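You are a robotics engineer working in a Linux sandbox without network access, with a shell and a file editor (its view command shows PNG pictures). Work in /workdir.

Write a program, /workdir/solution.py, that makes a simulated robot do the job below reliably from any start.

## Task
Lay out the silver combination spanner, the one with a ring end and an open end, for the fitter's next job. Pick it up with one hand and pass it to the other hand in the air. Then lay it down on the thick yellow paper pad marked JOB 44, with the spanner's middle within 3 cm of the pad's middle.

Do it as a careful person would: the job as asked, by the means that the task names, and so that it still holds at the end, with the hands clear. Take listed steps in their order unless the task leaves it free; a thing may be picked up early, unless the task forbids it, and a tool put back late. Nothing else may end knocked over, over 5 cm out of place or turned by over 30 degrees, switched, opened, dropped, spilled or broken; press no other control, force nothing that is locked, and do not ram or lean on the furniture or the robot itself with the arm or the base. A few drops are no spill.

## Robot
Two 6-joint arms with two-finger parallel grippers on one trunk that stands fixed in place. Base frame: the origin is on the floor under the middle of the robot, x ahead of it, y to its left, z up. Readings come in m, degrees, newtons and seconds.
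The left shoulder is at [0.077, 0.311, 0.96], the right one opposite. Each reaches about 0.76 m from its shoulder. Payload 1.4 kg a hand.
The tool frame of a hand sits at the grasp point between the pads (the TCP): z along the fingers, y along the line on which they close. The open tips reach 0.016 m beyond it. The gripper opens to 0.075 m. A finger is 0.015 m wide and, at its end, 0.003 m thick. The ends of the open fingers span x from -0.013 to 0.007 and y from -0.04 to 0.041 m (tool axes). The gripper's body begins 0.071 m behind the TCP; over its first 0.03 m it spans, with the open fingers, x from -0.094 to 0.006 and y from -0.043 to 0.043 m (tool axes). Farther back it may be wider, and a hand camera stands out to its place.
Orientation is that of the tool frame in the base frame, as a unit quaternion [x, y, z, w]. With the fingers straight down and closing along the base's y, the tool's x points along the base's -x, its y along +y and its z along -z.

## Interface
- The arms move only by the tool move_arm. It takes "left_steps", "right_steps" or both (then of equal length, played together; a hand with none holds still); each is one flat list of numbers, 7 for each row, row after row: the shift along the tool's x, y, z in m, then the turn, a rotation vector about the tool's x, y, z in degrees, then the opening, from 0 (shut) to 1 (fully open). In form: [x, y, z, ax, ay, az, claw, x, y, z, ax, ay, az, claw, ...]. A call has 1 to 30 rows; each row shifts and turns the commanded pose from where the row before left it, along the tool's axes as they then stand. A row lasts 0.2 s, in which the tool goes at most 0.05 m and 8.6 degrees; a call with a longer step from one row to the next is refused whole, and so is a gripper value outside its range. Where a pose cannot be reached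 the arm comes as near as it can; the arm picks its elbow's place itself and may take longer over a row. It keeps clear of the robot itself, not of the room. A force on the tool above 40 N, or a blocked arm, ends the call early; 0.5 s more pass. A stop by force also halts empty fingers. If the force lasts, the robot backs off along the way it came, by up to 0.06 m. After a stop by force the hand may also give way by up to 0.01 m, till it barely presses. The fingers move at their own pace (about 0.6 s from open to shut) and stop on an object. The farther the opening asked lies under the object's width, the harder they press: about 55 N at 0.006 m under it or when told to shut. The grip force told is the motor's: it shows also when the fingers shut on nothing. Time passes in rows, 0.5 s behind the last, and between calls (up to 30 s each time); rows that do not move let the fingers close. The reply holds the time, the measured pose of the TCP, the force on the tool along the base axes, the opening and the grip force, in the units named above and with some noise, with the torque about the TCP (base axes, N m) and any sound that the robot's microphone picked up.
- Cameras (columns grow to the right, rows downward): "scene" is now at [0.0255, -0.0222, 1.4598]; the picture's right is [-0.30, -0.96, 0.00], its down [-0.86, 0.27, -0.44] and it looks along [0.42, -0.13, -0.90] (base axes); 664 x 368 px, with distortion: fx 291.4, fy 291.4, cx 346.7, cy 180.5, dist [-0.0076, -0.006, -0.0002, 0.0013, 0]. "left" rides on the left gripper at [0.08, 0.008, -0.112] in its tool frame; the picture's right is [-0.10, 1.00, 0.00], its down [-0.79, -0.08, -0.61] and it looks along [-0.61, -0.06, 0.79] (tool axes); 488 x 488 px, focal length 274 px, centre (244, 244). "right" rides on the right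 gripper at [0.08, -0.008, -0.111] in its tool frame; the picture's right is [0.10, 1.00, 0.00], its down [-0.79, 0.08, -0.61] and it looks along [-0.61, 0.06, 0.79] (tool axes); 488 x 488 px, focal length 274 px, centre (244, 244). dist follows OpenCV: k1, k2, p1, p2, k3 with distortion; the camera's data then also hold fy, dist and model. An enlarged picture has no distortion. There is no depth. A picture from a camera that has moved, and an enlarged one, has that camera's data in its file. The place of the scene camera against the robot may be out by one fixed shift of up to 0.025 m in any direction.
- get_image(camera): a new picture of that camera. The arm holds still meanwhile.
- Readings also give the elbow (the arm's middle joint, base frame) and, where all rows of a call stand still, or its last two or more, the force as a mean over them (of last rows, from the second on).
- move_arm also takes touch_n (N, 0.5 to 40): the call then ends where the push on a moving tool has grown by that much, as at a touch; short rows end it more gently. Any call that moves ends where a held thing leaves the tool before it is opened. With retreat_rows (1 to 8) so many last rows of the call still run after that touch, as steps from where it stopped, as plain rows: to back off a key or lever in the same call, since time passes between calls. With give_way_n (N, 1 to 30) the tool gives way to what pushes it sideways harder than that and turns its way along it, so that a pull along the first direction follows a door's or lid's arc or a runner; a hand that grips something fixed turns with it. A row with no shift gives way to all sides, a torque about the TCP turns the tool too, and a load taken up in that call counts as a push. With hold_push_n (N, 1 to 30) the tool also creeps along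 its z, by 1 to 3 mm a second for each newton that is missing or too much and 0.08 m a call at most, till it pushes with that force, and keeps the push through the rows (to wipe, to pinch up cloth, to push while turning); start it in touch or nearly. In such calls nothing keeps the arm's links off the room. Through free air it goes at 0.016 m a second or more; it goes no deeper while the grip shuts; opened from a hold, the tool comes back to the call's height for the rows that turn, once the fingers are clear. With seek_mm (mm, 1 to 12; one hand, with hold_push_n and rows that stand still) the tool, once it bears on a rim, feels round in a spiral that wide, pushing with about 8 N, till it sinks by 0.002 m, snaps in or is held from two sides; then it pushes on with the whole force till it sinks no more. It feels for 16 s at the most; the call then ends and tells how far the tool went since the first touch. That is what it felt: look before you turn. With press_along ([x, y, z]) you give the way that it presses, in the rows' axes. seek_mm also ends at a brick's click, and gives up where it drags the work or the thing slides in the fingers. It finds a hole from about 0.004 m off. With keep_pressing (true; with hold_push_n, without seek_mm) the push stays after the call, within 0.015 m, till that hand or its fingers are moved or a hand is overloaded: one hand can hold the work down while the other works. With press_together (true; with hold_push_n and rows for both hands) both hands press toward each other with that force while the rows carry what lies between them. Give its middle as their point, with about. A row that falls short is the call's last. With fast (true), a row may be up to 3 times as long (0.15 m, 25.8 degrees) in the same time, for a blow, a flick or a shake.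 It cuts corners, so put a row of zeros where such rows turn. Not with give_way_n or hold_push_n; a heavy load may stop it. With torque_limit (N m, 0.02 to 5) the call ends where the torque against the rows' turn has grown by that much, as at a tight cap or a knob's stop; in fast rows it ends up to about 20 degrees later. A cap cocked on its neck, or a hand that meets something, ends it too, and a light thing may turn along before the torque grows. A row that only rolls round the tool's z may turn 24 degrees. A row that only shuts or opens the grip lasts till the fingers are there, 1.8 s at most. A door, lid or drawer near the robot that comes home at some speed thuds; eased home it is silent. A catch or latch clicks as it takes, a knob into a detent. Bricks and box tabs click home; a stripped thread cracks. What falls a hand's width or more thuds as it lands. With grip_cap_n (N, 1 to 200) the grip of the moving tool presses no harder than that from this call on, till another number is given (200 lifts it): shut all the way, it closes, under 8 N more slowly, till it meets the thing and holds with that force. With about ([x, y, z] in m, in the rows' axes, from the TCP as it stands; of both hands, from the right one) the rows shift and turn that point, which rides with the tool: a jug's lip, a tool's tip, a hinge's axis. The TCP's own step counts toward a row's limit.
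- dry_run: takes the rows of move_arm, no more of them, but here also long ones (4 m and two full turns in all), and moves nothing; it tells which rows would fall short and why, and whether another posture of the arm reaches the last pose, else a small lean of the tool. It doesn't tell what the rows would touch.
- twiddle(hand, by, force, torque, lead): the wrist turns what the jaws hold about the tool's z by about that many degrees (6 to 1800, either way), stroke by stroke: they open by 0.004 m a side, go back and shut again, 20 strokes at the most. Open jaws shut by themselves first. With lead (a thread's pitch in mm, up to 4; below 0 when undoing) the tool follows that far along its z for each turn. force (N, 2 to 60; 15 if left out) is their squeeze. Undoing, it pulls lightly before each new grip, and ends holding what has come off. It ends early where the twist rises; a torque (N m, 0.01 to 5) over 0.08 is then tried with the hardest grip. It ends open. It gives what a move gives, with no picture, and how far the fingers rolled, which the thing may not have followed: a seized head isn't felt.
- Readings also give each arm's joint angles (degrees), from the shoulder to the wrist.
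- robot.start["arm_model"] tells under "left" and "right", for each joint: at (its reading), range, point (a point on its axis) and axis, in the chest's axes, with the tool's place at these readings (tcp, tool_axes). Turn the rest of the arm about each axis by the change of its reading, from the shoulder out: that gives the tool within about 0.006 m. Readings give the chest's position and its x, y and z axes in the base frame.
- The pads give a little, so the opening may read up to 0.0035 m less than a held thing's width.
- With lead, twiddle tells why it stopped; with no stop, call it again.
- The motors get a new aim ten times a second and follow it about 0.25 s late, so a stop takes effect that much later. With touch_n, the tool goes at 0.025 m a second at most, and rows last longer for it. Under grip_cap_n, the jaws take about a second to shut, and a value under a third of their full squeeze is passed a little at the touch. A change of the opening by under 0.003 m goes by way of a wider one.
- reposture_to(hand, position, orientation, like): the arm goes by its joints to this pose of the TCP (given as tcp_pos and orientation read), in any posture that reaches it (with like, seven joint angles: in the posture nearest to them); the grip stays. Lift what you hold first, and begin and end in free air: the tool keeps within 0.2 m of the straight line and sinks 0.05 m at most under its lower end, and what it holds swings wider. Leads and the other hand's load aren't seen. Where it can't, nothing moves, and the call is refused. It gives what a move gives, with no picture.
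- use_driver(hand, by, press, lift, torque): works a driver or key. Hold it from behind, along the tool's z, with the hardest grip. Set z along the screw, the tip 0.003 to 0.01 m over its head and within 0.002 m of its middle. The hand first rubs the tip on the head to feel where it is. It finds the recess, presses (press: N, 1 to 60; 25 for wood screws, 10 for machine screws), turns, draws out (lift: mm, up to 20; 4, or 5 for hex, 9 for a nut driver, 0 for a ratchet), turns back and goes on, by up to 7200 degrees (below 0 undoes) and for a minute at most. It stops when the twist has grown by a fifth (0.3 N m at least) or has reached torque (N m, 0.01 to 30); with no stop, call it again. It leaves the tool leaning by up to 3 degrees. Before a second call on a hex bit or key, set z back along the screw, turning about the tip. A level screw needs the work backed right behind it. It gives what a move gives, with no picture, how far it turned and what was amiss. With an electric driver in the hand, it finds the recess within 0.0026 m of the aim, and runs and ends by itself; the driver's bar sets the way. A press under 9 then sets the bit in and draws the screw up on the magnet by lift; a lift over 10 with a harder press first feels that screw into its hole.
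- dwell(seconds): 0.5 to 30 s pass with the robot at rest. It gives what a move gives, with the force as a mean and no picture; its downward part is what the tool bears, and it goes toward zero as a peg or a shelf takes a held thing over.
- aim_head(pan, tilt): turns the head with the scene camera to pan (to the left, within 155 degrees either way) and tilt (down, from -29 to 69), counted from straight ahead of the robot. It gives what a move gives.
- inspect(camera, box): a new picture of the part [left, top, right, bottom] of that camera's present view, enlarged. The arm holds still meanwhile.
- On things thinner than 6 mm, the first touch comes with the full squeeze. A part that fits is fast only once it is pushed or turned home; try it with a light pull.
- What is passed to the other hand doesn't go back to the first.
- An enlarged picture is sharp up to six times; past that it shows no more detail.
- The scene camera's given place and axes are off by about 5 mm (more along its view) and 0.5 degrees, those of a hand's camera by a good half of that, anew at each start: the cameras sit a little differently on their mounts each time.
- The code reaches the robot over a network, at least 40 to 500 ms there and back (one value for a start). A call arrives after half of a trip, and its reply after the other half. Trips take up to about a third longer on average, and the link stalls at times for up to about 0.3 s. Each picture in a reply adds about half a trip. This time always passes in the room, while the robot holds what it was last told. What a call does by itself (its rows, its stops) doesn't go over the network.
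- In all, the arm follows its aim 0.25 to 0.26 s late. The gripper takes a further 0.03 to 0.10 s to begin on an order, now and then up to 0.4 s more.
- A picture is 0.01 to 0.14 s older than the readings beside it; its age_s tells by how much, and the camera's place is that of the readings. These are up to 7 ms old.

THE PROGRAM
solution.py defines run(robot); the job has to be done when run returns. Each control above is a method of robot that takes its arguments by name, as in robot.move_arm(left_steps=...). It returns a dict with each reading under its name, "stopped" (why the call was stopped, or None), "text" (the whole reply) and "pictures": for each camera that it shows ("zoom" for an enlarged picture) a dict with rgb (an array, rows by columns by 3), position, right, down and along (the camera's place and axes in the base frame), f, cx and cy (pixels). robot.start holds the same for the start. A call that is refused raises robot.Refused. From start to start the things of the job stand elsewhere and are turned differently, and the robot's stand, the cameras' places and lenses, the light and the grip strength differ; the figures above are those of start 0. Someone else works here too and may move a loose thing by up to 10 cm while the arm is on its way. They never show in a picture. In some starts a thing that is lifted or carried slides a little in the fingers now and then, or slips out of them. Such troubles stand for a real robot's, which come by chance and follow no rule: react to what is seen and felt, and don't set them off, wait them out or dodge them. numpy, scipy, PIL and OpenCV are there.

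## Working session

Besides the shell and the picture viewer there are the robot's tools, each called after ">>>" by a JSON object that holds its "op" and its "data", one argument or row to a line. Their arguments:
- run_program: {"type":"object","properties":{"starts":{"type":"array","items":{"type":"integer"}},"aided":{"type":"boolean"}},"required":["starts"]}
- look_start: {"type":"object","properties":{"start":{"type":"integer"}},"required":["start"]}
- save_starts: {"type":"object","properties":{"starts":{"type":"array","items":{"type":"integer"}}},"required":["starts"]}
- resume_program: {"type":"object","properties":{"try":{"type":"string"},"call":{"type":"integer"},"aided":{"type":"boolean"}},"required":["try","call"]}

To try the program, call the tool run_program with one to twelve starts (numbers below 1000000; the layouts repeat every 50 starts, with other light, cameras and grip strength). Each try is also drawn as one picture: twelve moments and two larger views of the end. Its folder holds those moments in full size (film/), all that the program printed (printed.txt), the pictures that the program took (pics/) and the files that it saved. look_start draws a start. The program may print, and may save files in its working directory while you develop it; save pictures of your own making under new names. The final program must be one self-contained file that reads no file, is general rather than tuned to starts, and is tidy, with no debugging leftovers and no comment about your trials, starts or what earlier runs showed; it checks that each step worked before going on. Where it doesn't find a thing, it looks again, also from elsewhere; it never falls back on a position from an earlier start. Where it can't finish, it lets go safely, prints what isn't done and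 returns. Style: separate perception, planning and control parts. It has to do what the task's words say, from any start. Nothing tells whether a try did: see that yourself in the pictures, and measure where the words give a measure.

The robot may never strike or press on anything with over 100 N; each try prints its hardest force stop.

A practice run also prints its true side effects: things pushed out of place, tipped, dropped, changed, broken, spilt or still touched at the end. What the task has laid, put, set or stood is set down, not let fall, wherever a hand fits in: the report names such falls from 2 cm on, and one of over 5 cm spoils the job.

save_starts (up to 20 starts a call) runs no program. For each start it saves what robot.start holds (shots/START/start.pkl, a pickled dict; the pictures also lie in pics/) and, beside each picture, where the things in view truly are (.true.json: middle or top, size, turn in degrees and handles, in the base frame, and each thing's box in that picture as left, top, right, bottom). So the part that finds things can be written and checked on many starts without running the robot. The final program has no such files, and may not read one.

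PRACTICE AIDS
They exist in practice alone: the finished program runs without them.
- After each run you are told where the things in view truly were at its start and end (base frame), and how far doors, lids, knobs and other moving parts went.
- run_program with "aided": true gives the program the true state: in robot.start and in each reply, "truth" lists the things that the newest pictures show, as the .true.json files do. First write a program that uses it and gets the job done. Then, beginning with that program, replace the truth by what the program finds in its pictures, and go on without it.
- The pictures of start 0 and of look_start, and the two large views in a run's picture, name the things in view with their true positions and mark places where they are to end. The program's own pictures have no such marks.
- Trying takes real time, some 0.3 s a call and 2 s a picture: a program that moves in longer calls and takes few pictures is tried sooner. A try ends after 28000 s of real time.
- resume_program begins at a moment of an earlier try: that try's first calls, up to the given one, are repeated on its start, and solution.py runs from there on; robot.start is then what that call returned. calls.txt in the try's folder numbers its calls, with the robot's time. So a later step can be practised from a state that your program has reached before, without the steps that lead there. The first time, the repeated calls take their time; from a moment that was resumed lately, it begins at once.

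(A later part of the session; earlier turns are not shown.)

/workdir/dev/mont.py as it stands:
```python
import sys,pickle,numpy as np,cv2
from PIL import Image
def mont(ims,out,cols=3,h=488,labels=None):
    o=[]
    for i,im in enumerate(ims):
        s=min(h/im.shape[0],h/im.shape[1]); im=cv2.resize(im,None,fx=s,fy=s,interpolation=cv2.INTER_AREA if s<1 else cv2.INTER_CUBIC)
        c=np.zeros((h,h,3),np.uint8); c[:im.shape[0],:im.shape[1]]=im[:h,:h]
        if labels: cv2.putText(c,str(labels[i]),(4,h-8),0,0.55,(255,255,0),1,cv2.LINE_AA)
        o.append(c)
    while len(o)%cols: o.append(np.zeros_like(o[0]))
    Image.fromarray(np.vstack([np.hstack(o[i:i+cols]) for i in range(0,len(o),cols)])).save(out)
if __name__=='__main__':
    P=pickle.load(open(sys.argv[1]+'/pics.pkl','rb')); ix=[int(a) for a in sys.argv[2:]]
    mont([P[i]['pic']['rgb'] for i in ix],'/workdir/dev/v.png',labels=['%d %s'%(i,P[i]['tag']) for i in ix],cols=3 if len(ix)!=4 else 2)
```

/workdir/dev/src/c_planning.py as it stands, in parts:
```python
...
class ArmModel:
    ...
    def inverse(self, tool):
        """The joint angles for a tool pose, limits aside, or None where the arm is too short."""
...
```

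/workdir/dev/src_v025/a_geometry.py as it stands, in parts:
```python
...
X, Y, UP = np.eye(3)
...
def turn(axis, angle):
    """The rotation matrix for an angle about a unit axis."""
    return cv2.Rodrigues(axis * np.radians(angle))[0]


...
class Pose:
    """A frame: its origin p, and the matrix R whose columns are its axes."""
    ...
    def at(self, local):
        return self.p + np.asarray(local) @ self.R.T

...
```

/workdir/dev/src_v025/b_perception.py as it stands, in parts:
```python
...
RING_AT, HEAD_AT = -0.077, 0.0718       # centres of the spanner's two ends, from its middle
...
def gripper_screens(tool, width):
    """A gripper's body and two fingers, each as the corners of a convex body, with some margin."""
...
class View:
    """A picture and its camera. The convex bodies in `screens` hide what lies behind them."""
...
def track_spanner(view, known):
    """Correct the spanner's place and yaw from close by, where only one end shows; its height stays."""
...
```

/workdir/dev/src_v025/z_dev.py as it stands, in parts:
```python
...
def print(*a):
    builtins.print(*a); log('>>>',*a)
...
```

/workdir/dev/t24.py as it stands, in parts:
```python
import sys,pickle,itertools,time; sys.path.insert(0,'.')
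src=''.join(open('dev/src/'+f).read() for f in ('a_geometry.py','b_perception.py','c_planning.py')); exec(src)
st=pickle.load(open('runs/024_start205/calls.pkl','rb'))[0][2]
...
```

```bash
cd /workdir; python3 - <<'E'
import sys,pickle; sys.path.insert(0,'dev')
from mont import mont
c=pickle.load(open('runs/029_start30/calls.pkl','rb'))
ix=[i for i,x in enumerate(c) if x[0]=='get_image' and x[1]['camera']=='left']
print(ix)
sel=[i for i in ix if c[i-1][0]=='move_arm' and c[i][2]['pictures'] and c[i-1][2]['left_grip_width']<0.025]
print(sel)
c2=pickle.load(open('runs/029_start28/calls.pkl','rb'))
sel2=[i for i,x in enumerate(c2) if x[0]=='get_image' and x[1]['camera']=='left' and c2[i-1][2].get('left_grip_width',1)<0.025]
ims=[c[i][2]['pictures']['left']['rgb'][120:364,122:366] for i in sel]+[c2[i][2]['pictures']['left']['rgb'][120:364,122:366] for i in sel2]
mont(ims,'dev/v.png',cols=2,labels=sel+['28:%d'%i for i in sel2])
for i,x in enumerate(c):
    if x[0]=='move_arm' and x[2]['stopped']: print(i,x[2]['text'][:700].replace('\n',' | '))
E
```

```text
[8, 10, 13, 15, 23, 25, 28, 30, 38, 40, 43, 45]
[15, 30, 45]
16 time: 37.7 | left_tcp_pos: [0.575, 0.2271, 0.8304] | left_orientation: [-0.672, 0.706, -0.177, -0.139] | left_wrist_force: [-0.1, -0.1, 1.1] | left_ft_torque: [0.0, 0.0, 0.02] | left_grip_width: 0.0 | left_grip_force: 38.7 | left_joint angles: [-4.4, 66.0, 0.0, 45.1, 68.3, 64.0, 83.0] | left_elbow: [0.3175, 0.3212, 1.0674] | right_tcp_pos: [0.273, -0.451, 0.9801] | right_orientation: [0.003, 1.0, -0.002, 0.0] | right_wrist_force: [0.1, 0.3, 0.4] | right_ft_torque: [0.01, -0.03, 0.04] | right_grip_width: 0.075 | right_grip_force: 0.0 | right_joint angles: [-30.4, 5.6, 0.0, 98.7, 75.6, 90.1, -30.1] | right_elbow: [0.0975, -0.3229, 1.2212] | left joints allow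 a turn about the tool's z of: [20.0, -30.0] | chest position: [-0.0001,
31 time: 78.4 | left_tcp_pos: [0.5706, 0.2261, 0.8325] | left_orientation: [-0.661, 0.714, -0.176, -0.146] | left_wrist_force: [-0.5, -0.6, 0.4] | left_ft_torque: [-0.01, -0.03, -0.01] | left_grip_width: 0.0 | left_grip_force: 39.9 | left_joint angles: [-4.4, 66.6, 0.0, 43.8, 70.3, 63.5, 81.0] | left_elbow: [0.3214, 0.3173, 1.0651] | right_tcp_pos: [0.2729, -0.451, 0.9801] | right_orientation: [0.003, 1.0, -0.001, 0.0] | right_wrist_force: [0.6, 0.3, -1.0] | right_ft_torque: [0.02, 0.0, -0.03] | right_grip_width: 0.075 | right_grip_force: 0.0 | right_joint angles: [-30.4, 5.6, 0.0, 98.8, 75.6, 90.1, -30.1] | right_elbow: [0.0975, -0.3229, 1.2212] | left joints allow a turn about the tool's z of: [20.0, -30.0] | chest position: [-
122 time: 288.6 | left_tcp_pos: [0.2721, 0.4699, 0.9804] | left_orientation: [-0.003, 1.0, 0.0, 0.0] | left_wrist_force: [0.0, -0.2, -0.9] | left_ft_torque: [-0.01, -0.01, 0.01] | left_grip_width: 0.0747 | left_grip_force: 0.1 | left_joint angles: [-33.6, 7.7, 0.0, 96.3, 76.1, 90.0, -33.3] | left_elbow: [0.1068, 0.3314, 1.2222] | right_tcp_pos: [0.6701, -0.1161, 0.8002] | right_orientation: [0.725, 0.635, 0.264, -0.036] | right_wrist_force: [-9.7, -0.6, 1.0] | right_ft_torque: [-0.01, 0.06, 0.0] | right_grip_width: 0.0001 | right_grip_force: 36.8 | right_joint angles: [8.2, 76.1, 0.0, 34.9, 44.5, 70.4, 110.1] | right_elbow: [0.3323, -0.257, 1.0224] | right joints allow a turn about the tool's z of: [0.0, -10.0] | chest position: [
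143 time: 339.3 | left_tcp_pos: [0.2722, 0.4698, 0.9805] | left_orientation: [-0.002, 1.0, 0.0, -0.001] | left_wrist_force: [-0.7, -0.4, -0.1] | left_ft_torque: [0.01, -0.02, -0.02] | left_grip_width: 0.0747 | left_grip_force: 0.0 | left_joint angles: [-33.5, 7.7, 0.0, 96.2, 76.1, 90.0, -33.3] | left_elbow: [0.1068, 0.3314, 1.2222] | right_tcp_pos: [0.6707, -0.1296, 0.828] | right_orientation: [0.748, 0.613, 0.253, -0.026] | right_wrist_force: [-0.4, -0.7, 0.0] | right_ft_torque: [-0.01, 0.01, 0.03] | right_grip_width: 0.0002 | right_grip_force: 40.0 | right_joint angles: [7.5, 71.9, 0.0, 36.3, 47.7, 72.5, 112.6] | right_elbow: [0.3281, -0.2645, 1.0415] | right joints allow a turn about the tool's z of: [0.0, -10.0] | chest positi
```

View /workdir/dev/v.png

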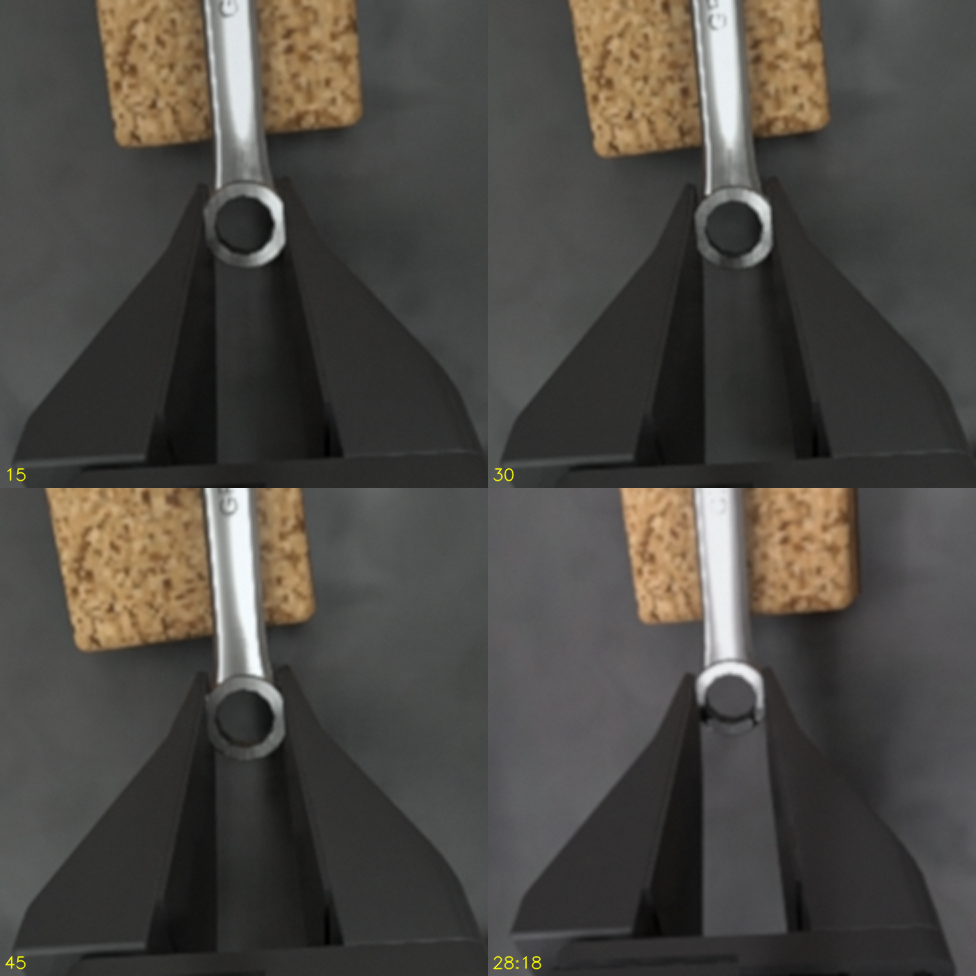

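```bash
cd /workdir; cat > dev/t25.py <<'E'
import sys,re,pickle,numpy as np
sys.path.insert(0,'dev')
from mont import mont
ims=[];labs=[]
for run in sys.argv[1:]:
    c=pickle.load(open('runs/%s/calls.pkl'%run,'rb')); n=0; on=False
    for l in open('runs/%s/out.txt'%run):
        l=re.sub(r' +',' ',l.strip()).replace('[ ','[').replace(' ]',']')
        m=re.match(r'#(\d+)',l)
        if m: n=int(m.group(1))
        if 'FAR LAY' in l: on=True
        if l.startswith('plan_pick'): plan=l[10:].rsplit('rest',1)[0]
        if l.startswith('track_spanner'): tr=l
        if on and 'before shut' in l and '0.072' in plan:
            w=c[n+1][2]['right_grip_width'] if n+1<len(c) else -1
            print(run[9:],n,plan[12:],'| est',tr[14:].split('t')[0],'true',tr.split('true')[1].split('(')[0],'->',l.split('true')[-1],'w%.1f'%(w*1000))
            ims.append(c[n][2]['pictures']['right']['rgb'][110:330,134:354]); labs.append('%s %d w%.1f'%(run[9:],n,w*1000))
mont(ims,'dev/v.png',cols=5,h=300,labels=labs)
E
python3 dev/t25.py 029_start10 029_start18 029_start25 029_start28 029_start30 029_start3
```

```text
10 55 f-1 p26 r17.5 sk-8  | est [0.707 -0.104 0.774] y-101.6  true  [0.711 -0.106 0.77] y-100 t2  ->  [0.711 -0.106 0.77] y-100 t2 w28.4
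18 68 f-1 p26 r17.5 sk16  | est [0.724 -0.088 0.766] y-123.3  true  [0.724 -0.085 0.77] y-123 t2  ->  [0.724 -0.085 0.77] y-123 t2 w4.8
25 55 f-1 p20 r12.5 sk-8  | est [0.713 -0.191 0.762] y-110.1  true  [0.712 -0.183 0.77] y-108 t2  ->  [0.712 -0.183 0.77] y-108 t2 w28.5
25 81 f-1 p20 r10.0 sk0  | est [0.681 -0.185 0.763] y-108.5  true  [0.681 -0.176 0.77] y-107 t2  ->  [0.681 -0.176 0.77] y-107 t2 w28.8
25 108 f-1 p20 r15.0 sk-8  | est [0.722 -0.182 0.761] y-109.1  true  [0.721 -0.174 0.77] y-107 t2  ->  [0.721 -0.174 0.77] y-107 t2 w4.7
25 123 f-1 p20 r20.0 sk8  | est [0.742 -0.183 0.755] y-120.2  true  [0.738 -0.172 0.77] y-119 t2  ->  [0.738 -0.172 0.77] y-119 t2 w44.9
25 137 f-1 p26 r17.5 sk8  | est [0.74 -0.182 0.755] y-119.9  true  [0.738 -0.172 0.77] y-119 t2  ->  [0.744 -0.184 0.77] y-122 t2 w0.1
28 58 f-1 p26 r15.0 sk0  | est [0.688 -0.051 0.776] y-103.3  true  [0.688 -0.047 0.77] y-102 t2  ->  [0.688 -0.047 0.77] y-102 t2 w27.8
28 87 f-1 p26 r7.5 sk0  | est [0.659 -0.045 0.776] y-102.2  true  [0.659 -0.041 0.77] y-101 t2  ->  [0.659 -0.041 0.77] y-101 t2 w29.2
28 131 f-1 p20 r22.5 sk16  | est [0.718 -0.046 0.771] y-119.2  true  [0.719 -0.042 0.77] y-118 t0  ->  [0.722 -0.04 0.77] y-117 t0 w0.1
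30 101 f-1 p26 r20.0 sk8  | est [0.707 -0.044 0.779] y-111.0  true  [0.707 -0.046 0.77] y-109 t2  ->  [0.707 -0.046 0.77] y-109 t2 w4.9
30 119 f-1 p26 r17.5 sk0  | est [0.695 -0.043 0.778] y-101.8  true  [0.698 -0.049 0.77] y-100 t2  ->  [0.698 -0.049 0.77] y-100 t2 w28.5
30 140 f-1 p26 r17.5 sk8  | est [0.712 -0.055 0.776] y-112.3  true  [0.711 -0.056 0.77] y-111 t2  ->  [0.711 -0.056 0.77] y-111 t2 w28.6
3 55 f-1 p26 r12.5 sk-16  | est [0.702 -0.266 0.788] y-108.1  true  [0.696 -0.259 0.77] y-110 t2  ->  [0.695 -0.258 0.773] y-106 t7 w0.0
3 75 f-1 p26 r15.0 sk-8  | est [0.708 -0.267 0.788] y-112.8  true  [0.702 -0.259 0.77] y-115 t2  ->  [0.702 -0.259 0.77] y-114 t2 w29.4
3 108 f-1 p26 r10.0 sk-8  | est [0.677 -0.258 0.785] y-109.6  true  [0.672 -0.251 0.77] y-112 t2  ->  [0.676 -0.252 0.778] y-111 t12 w0.0
```

View /workdir/dev/v.png

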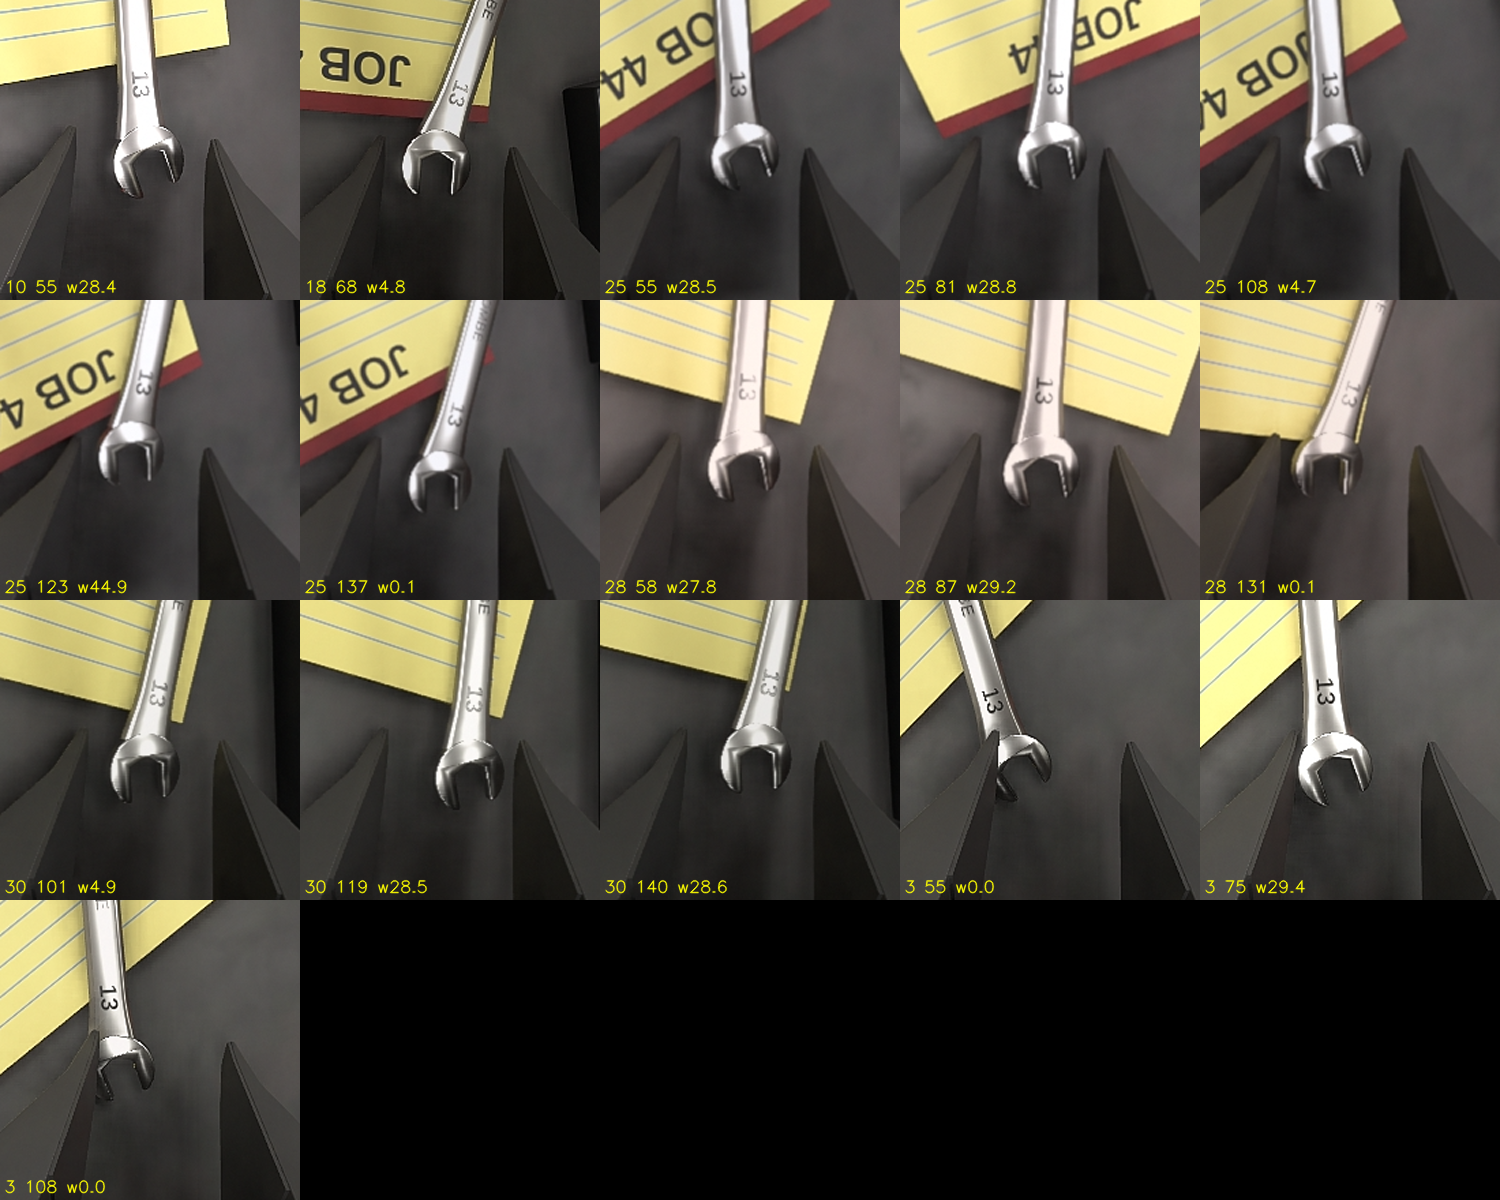

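```bash
cd /workdir; cat > dev/t26.py <<'E'
import sys,re,pickle,numpy as np
src=''.join(open('dev/src/'+f).read() for f in ('a_geometry.py','b_perception.py','c_planning.py')); exec(src)
np.set_printoptions(precision=1,suppress=True)
def pose(r,s='right'): return Pose(r[s+'_tcp_pos'],Rotation.from_quat(r[s+'_orientation']).as_matrix())
for run in sys.argv[1:]:
    c=pickle.load(open('runs/%s/calls.pkl'%run,'rb')); n=0; on=False
    for l in open('runs/%s/out.txt'%run):
        l=re.sub(r' +',' ',l.strip()).replace('[ ','[').replace(' ]',']')
        m=re.match(r'#(\d+)',l)
        if m: n=int(m.group(1))
        if 'FAR LAY' in l: on=True
        if l.startswith('plan_pick'): plan=l[10:].rsplit('rest',1)[0]
        if l.startswith('track_spanner') and 'None' not in l: tr=l; ntr=n
        if on and 'before shut' in l:
            w=c[n+1][2]['right_grip_width'] if n+1<len(c) else -1
            m=re.match(r'track_spanner \[(.*?)\] y(\S+) t(\S+) up(\S+)',tr)
            sp=Pose([float(x) for x in m.group(1).split()],turn(UP,float(m.group(2)))@turn(X,0 if float(m.group(4))>0 else 180))
            place=float(plan.split()[1]); place=HEAD_AT if place==0.072 else place
            k=n-1
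            tool=pose(c[k][2]); v=View(c[n][2]['pictures']['right'],gripper_screens(tool,c[k][2]['right_grip_width']))
            seen=track_spanner(v,sp)
            way=[ (pose(c[j][2]).inverse()@sp).at(place*X)[1]*1000 for j in range(ntr+1,n) if c[j][0]=='move_arm']
            print(run[9:],n,plan[6:],'way y',np.array(way),'read',1000*(tool.inverse()@sp).at(place*X),'seen',seen and 1000*(tool.inverse()@seen).at(place*X),'w%.1f'%(w*1000))
E
python3 dev/t26.py 029_start10 029_start18 029_start25 029_start28 029_start30 029_start3
```

```text
10 55 0.072 f-1 p26 r17.5 sk-8  way y [-11.   -5.5  -2.6  -2.3] read [-3.9 -2.3 10.5] seen [-3.6 -2.6 10.5] w28.4
18 53 -0.050 f-1 p20 r37.5 sk0  way y [-26.3 -15.1 -14.2] read [ -5.3 -14.2  13.1] seen None w0.0
18 68 0.072 f-1 p26 r17.5 sk16  way y [-11.8  -7.9  -5. ] read [-10.2  -5.   15.6] seen [-9.  -6.5 15.7] w4.8
18 83 -0.040 f-1 p26 r35.0 sk0  way y [-21.7 -15.6 -15.3] read [ -6.2 -15.3  13. ] seen [ -8.2 -10.4  16.1] w0.0
25 55 0.072 f-1 p20 r12.5 sk-8  way y [-7.7 -5.3 -4.5 -4.4] read [-9.1 -4.4 17.1] seen [-6.8 -2.7 18.4] w28.5
25 81 0.072 f-1 p20 r10.0 sk0  way y [-8.9 -3.3 -0.4] read [-7.7 -0.4 17.7] seen [-5.8 -0.2 18.5] w28.8
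25 108 0.072 f-1 p20 r15.0 sk-8  way y [ -2.7 -10.8  -7.6] read [-9.7 -7.6 18.3] seen [-7.9 -6.  19.5] w4.7
25 123 0.072 f-1 p20 r20.0 sk8  way y [-12.1  -8.4  -9.1] read [-12.1  -9.1  24.4] seen [-9.7 -9.2 25.3] w44.9
25 137 0.072 f-1 p26 r17.5 sk8  way y [ -1.2 -10.1 -13.5] read [-16.2 -13.5  20.4] seen [-21.6  -3.2  21.6] w0.1
28 58 0.072 f-1 p26 r15.0 sk0  way y [-11.8  -5.6  -3.4  -3.8] read [-3.2 -3.8  7.7] seen [-3.4 -3.6  7.6] w27.8
28 87 0.072 f-1 p26 r7.5 sk0  way y [-4.9 -4.6 -4.7 -5.6 -4.9] read [-3.7 -4.9  4.9] seen [-3.7 -4.2  5. ] w29.2
28 115 -0.040 f-1 p26 r37.5 sk0  way y [-26.6  -7.2  -6.5  -8.8 -11.1] read [ -2.3 -11.1  10.4] seen [-4.7 -4.8 14.8] w0.0
28 131 0.072 f-1 p20 r22.5 sk16  way y [-13.5 -10.8 -13.3] read [ -9.4 -13.3  13.4] seen [-8.5 -9.6 15.4] w0.1
30 83 -0.050 f-1 p20 r37.5 sk0  way y [-25.1 -12.1  -7.9  -9.8] read [-2.2 -9.8  8.4] seen [-1.8 -5.5 12.1] w0.0
30 101 0.072 f-1 p26 r20.0 sk8  way y [-13.1  -9.8  -4.   -3.7  -3.5] read [-3.9 -3.5  6.2] seen [-3.6 -3.9  6.3] w4.9
30 119 0.072 f-1 p26 r17.5 sk0  way y [-14.3  -7.3   2.3   2.2   2.5] read [-4.4  2.5  6.9] seen [-6.1  6.4  7.3] w28.5
30 140 0.072 f-1 p26 r17.5 sk8  way y [-9.6  1.2 -0.9 -0.4  0.2  0.5  0.5] read [-3.1  0.5  9.6] seen [-1.8  0.2 10.2] w28.6
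30 157 0.040 f-1 p7 r27.5 sk8  way y [-19.2 -12.9  -3.5  -3.4] read [-2.7 -3.4  7.6] seen [-1.8 -3.3  7.9] w3.7
3 55 0.072 f-1 p26 r12.5 sk-16  way y [  1.9  -8.6 -11.6  -9.5 -11.1 -12.6] read [ -8.3 -12.6   7.5] seen [ -7.2 -15.4   7.2] w0.0
3 75 0.072 f-1 p26 r15.0 sk-8  way y [-6.4 -6.7 -0.1 -1.6 -1.8 -1.  -0.9] read [-3.1 -0.9  2.9] seen [-1.6 -6.8  1.9] w29.4
3 108 0.072 f-1 p26 r10.0 sk-8  way y [  2.6  -6.   -9.6  -9.4  -9.6 -12.4 -11.8] read [ -8.9 -11.8   7. ] seen [ -8.2 -13.3   7. ] w0.0
3 126 0.010 f-1 p26 r17.5 sk0  way y [-0.4 -4.6 -3.8 -1.5 -2.5] read [ 0.1 -2.5  9.9] seen [-2.1 -3.1  8.6] w0.0
```

```bash
cd /workdir; ls; ls dev dev/src runs; cat dev/build.sh; wc -l dev/src/* dev/final_v025.py; diff -r dev/src_v025 dev/src
```

```text
dev
out.txt
pics
runs
shots
solution.py
start0
dev:
build.sh
e1.py
e2.py
e3.py
e4.py
e5.py
final_v025.py
kin.py
lib.py
list.py
m0.png
m12.png
m18.png
m24.png
m6.png
mkdrop.py
mont.py
r1.py
r2.py
r3.py
rect.py
replay.py
s1.py
sh.py
sh2.py
sh3.py
src
src_v014
src_v019
src_v025
t1.py
t10.py
t11.py
t12.py
t13.py
t14.py
t15.py
t16.py
t17.py
t18.py
t19.py
t2.py
t20.py
t21.py
t22.py
t23.py
t24.py
t25.py
t26.py
t3.py
t4.py
t5.py
t6.py
t7.py
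t8.py
t9.py
v.png
v2.png

dev/src:
a_geometry.py
b_perception.py
c_planning.py
d_control.py
x_drop.py
x_far.py
x_resume.py
z_dev.py

runs:
004_start0
005_start0
006_start0
007_start0
008_start1
008_start10
008_start2
008_start3
008_start4
008_start5
008_start6
008_start7
008_start8
008_start9
009_start1
009_start10
009_start3
009_start4
010_start5
011_start0
011_start1
011_start2
011_start3
011_start4
011_start6
012_start10
012_start11
012_start12
012_start13
012_start4
012_start7
012_start8
012_start9
013_start14
013_start15
013_start16
013_start17
013_start18
013_start19
013_start20
013_start21
014_start22
014_start23
014_start24
014_start25
014_start26
014_start27
014_start28
014_start29
015_start26
015_start29
016_start1
016_start2
016_start3
016_start4
016_start5
016_start7
017_start1
017_start10
017_start18
017_start19
017_start28
017_start4
018_start1
018_start10
018_start18
018_start19
018_start28
018_start4
019_start10
019_start11
019_start19
019_start25
019_start26
019_start27
019_start28
019_start4
020_start19
021_start51
021_start61
021_start68
021_start69
021_start76
021_start79
022_start100
022_start101
022_start102
022_start104
022_start110
022_start111
022_start118
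022_start119
022_start125
022_start126
022_start128
022_start129
023_start203
023_start205
023_start206
023_start207
023_start208
023_start209
023_start212
023_start213
023_start214
023_start215
023_start216
023_start217
024_start205
025_start30
025_start31
025_start32
025_start33
025_start34
025_start35
025_start36
025_start37
025_start38
025_start39
026_start36
027_start36
028_start69
029_start10
029_start18
029_start25
029_start28
029_start3
029_start30
#!/bin/bash
cd /workdir/dev/src
if [ "$1" = final ]; then cat a_geometry.py b_perception.py c_planning.py d_control.py > /workdir/solution.py
else cat a_geometry.py b_perception.py c_planning.py d_control.py z_dev.py $1 > /workdir/solution.py; fi
    74 dev/src/a_geometry.py
   358 dev/src/b_perception.py
   359 dev/src/c_planning.py
   499 dev/src/d_control.py
    40 dev/src/x_drop.py
    21 dev/src/x_far.py
    11 dev/src/x_resume.py
    50 dev/src/z_dev.py
  1278 dev/final_v025.py
  2690 total
diff -r dev/src_v025/c_planning.py dev/src/c_planning.py
11c11
< READY_ABOVE, HOVER_ABOVE, TOUCH_FROM = 0.032, 0.05, 0.023
---
> READY_ABOVE, HOVER_ABOVE, TOUCH_FROM = 0.032, 0.045, 0.023
129c129
<         return self.floor + top - self.width * np.sin(np.radians(np.hypot(self.roll, 4)))
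---
>         return self.floor + top - self.width * np.sin(np.radians(np.hypot(1.15 * self.roll, 4)))
187c187,190
<     return (PAD_TOP - BENCH_TOP) * lift - (PAD_TOP - BENCH_TOP + 0.001) * over_pad(pad, tips, 0.004).any()
---
>     thickness = PAD_TOP - BENCH_TOP
>     if over_pad(pad, tips, 0.004).any():
>         return thickness * (lift - 1) - 0.001
>     return lift * (thickness - {RING_AT: 0.0027, HEAD_AT: 0.0009}.get(place, 0.0))      # the ends hang lower
208c211
<         for place in (RING_AT, HEAD_AT, *np.arange(-5, 6) * 0.01):
---
>         for place in (RING_AT, HEAD_AT, *np.arange(-6, 6) * 0.01):
215c218
<             for facing, pitch, roll, skew in itertools.product((1, -1), (26, 20, 14, 7, 0), np.arange(-10, 11) * 2.5,
---
>             for facing, pitch, roll, skew in itertools.product((1, -1), (26, 20, 14, 7, 0), np.arange(-15, 16) * 2.5,
diff -r dev/src_v025/d_control.py dev/src/d_control.py
7a8
> SURE_REACH = 0.6                                                            # beyond it the fingers must lean far
249,251c250,251
<         if arm.held:                        # it left the fingers unbidden, which is no fall if it was all but down
<             self.last_place = arm.spanner.p
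<             self.laid = self.passed and self.last_place[2] < PAD_TOP + 0.02
---
>         if arm.held:
>             self.note_slip(arm)
267a268,276
> 
>     def note_slip(self, arm):
>         """The spanner has left the fingers. It counts as laid, if it then lies right, where it was all but down,
>         or where it fell a short way so far out that a new grasp would more likely push it off than lift it."""
>         self.last_place = arm.spanner.p
>         fall = self.last_place[2] - PAD_TOP
>         far_out = level_distance(self.last_place, arm.model.base) > SURE_REACH
>         self.laid = self.passed and fall < (0.05 if far_out else 0.02)
>         print(f"The spanner left the {arm.side} fingers about {fall * 100:.0f} cm above the pad's level.")
Only in dev/src: x_far.py
diff -r dev/src_v025/x_resume.py dev/src/x_resume.py
5c5
<     robot.start.setdefault('arm_model',_AM); _init(s,robot); s.passed=True; s.last_place=np.array([.68,-.195,.83]); s.pass_depths=[.55]
---
>     robot.start.setdefault('arm_model',_AM); _init(s,robot); s.passed=True; s.last_place=np.array([.66,-.12,.83]); s.pass_depths=[.55]
6a7,11
> 
> _sh=Arm.shut_on
> def _s(s,w):
>     s.link.call('get_image',camera=s.side); log('   true before shut',_T('spanner')); _sh(s,w); s.link.call('get_image',camera=s.side); log('   true after shut',_T('spanner'))
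> Arm.shut_on=_s
```

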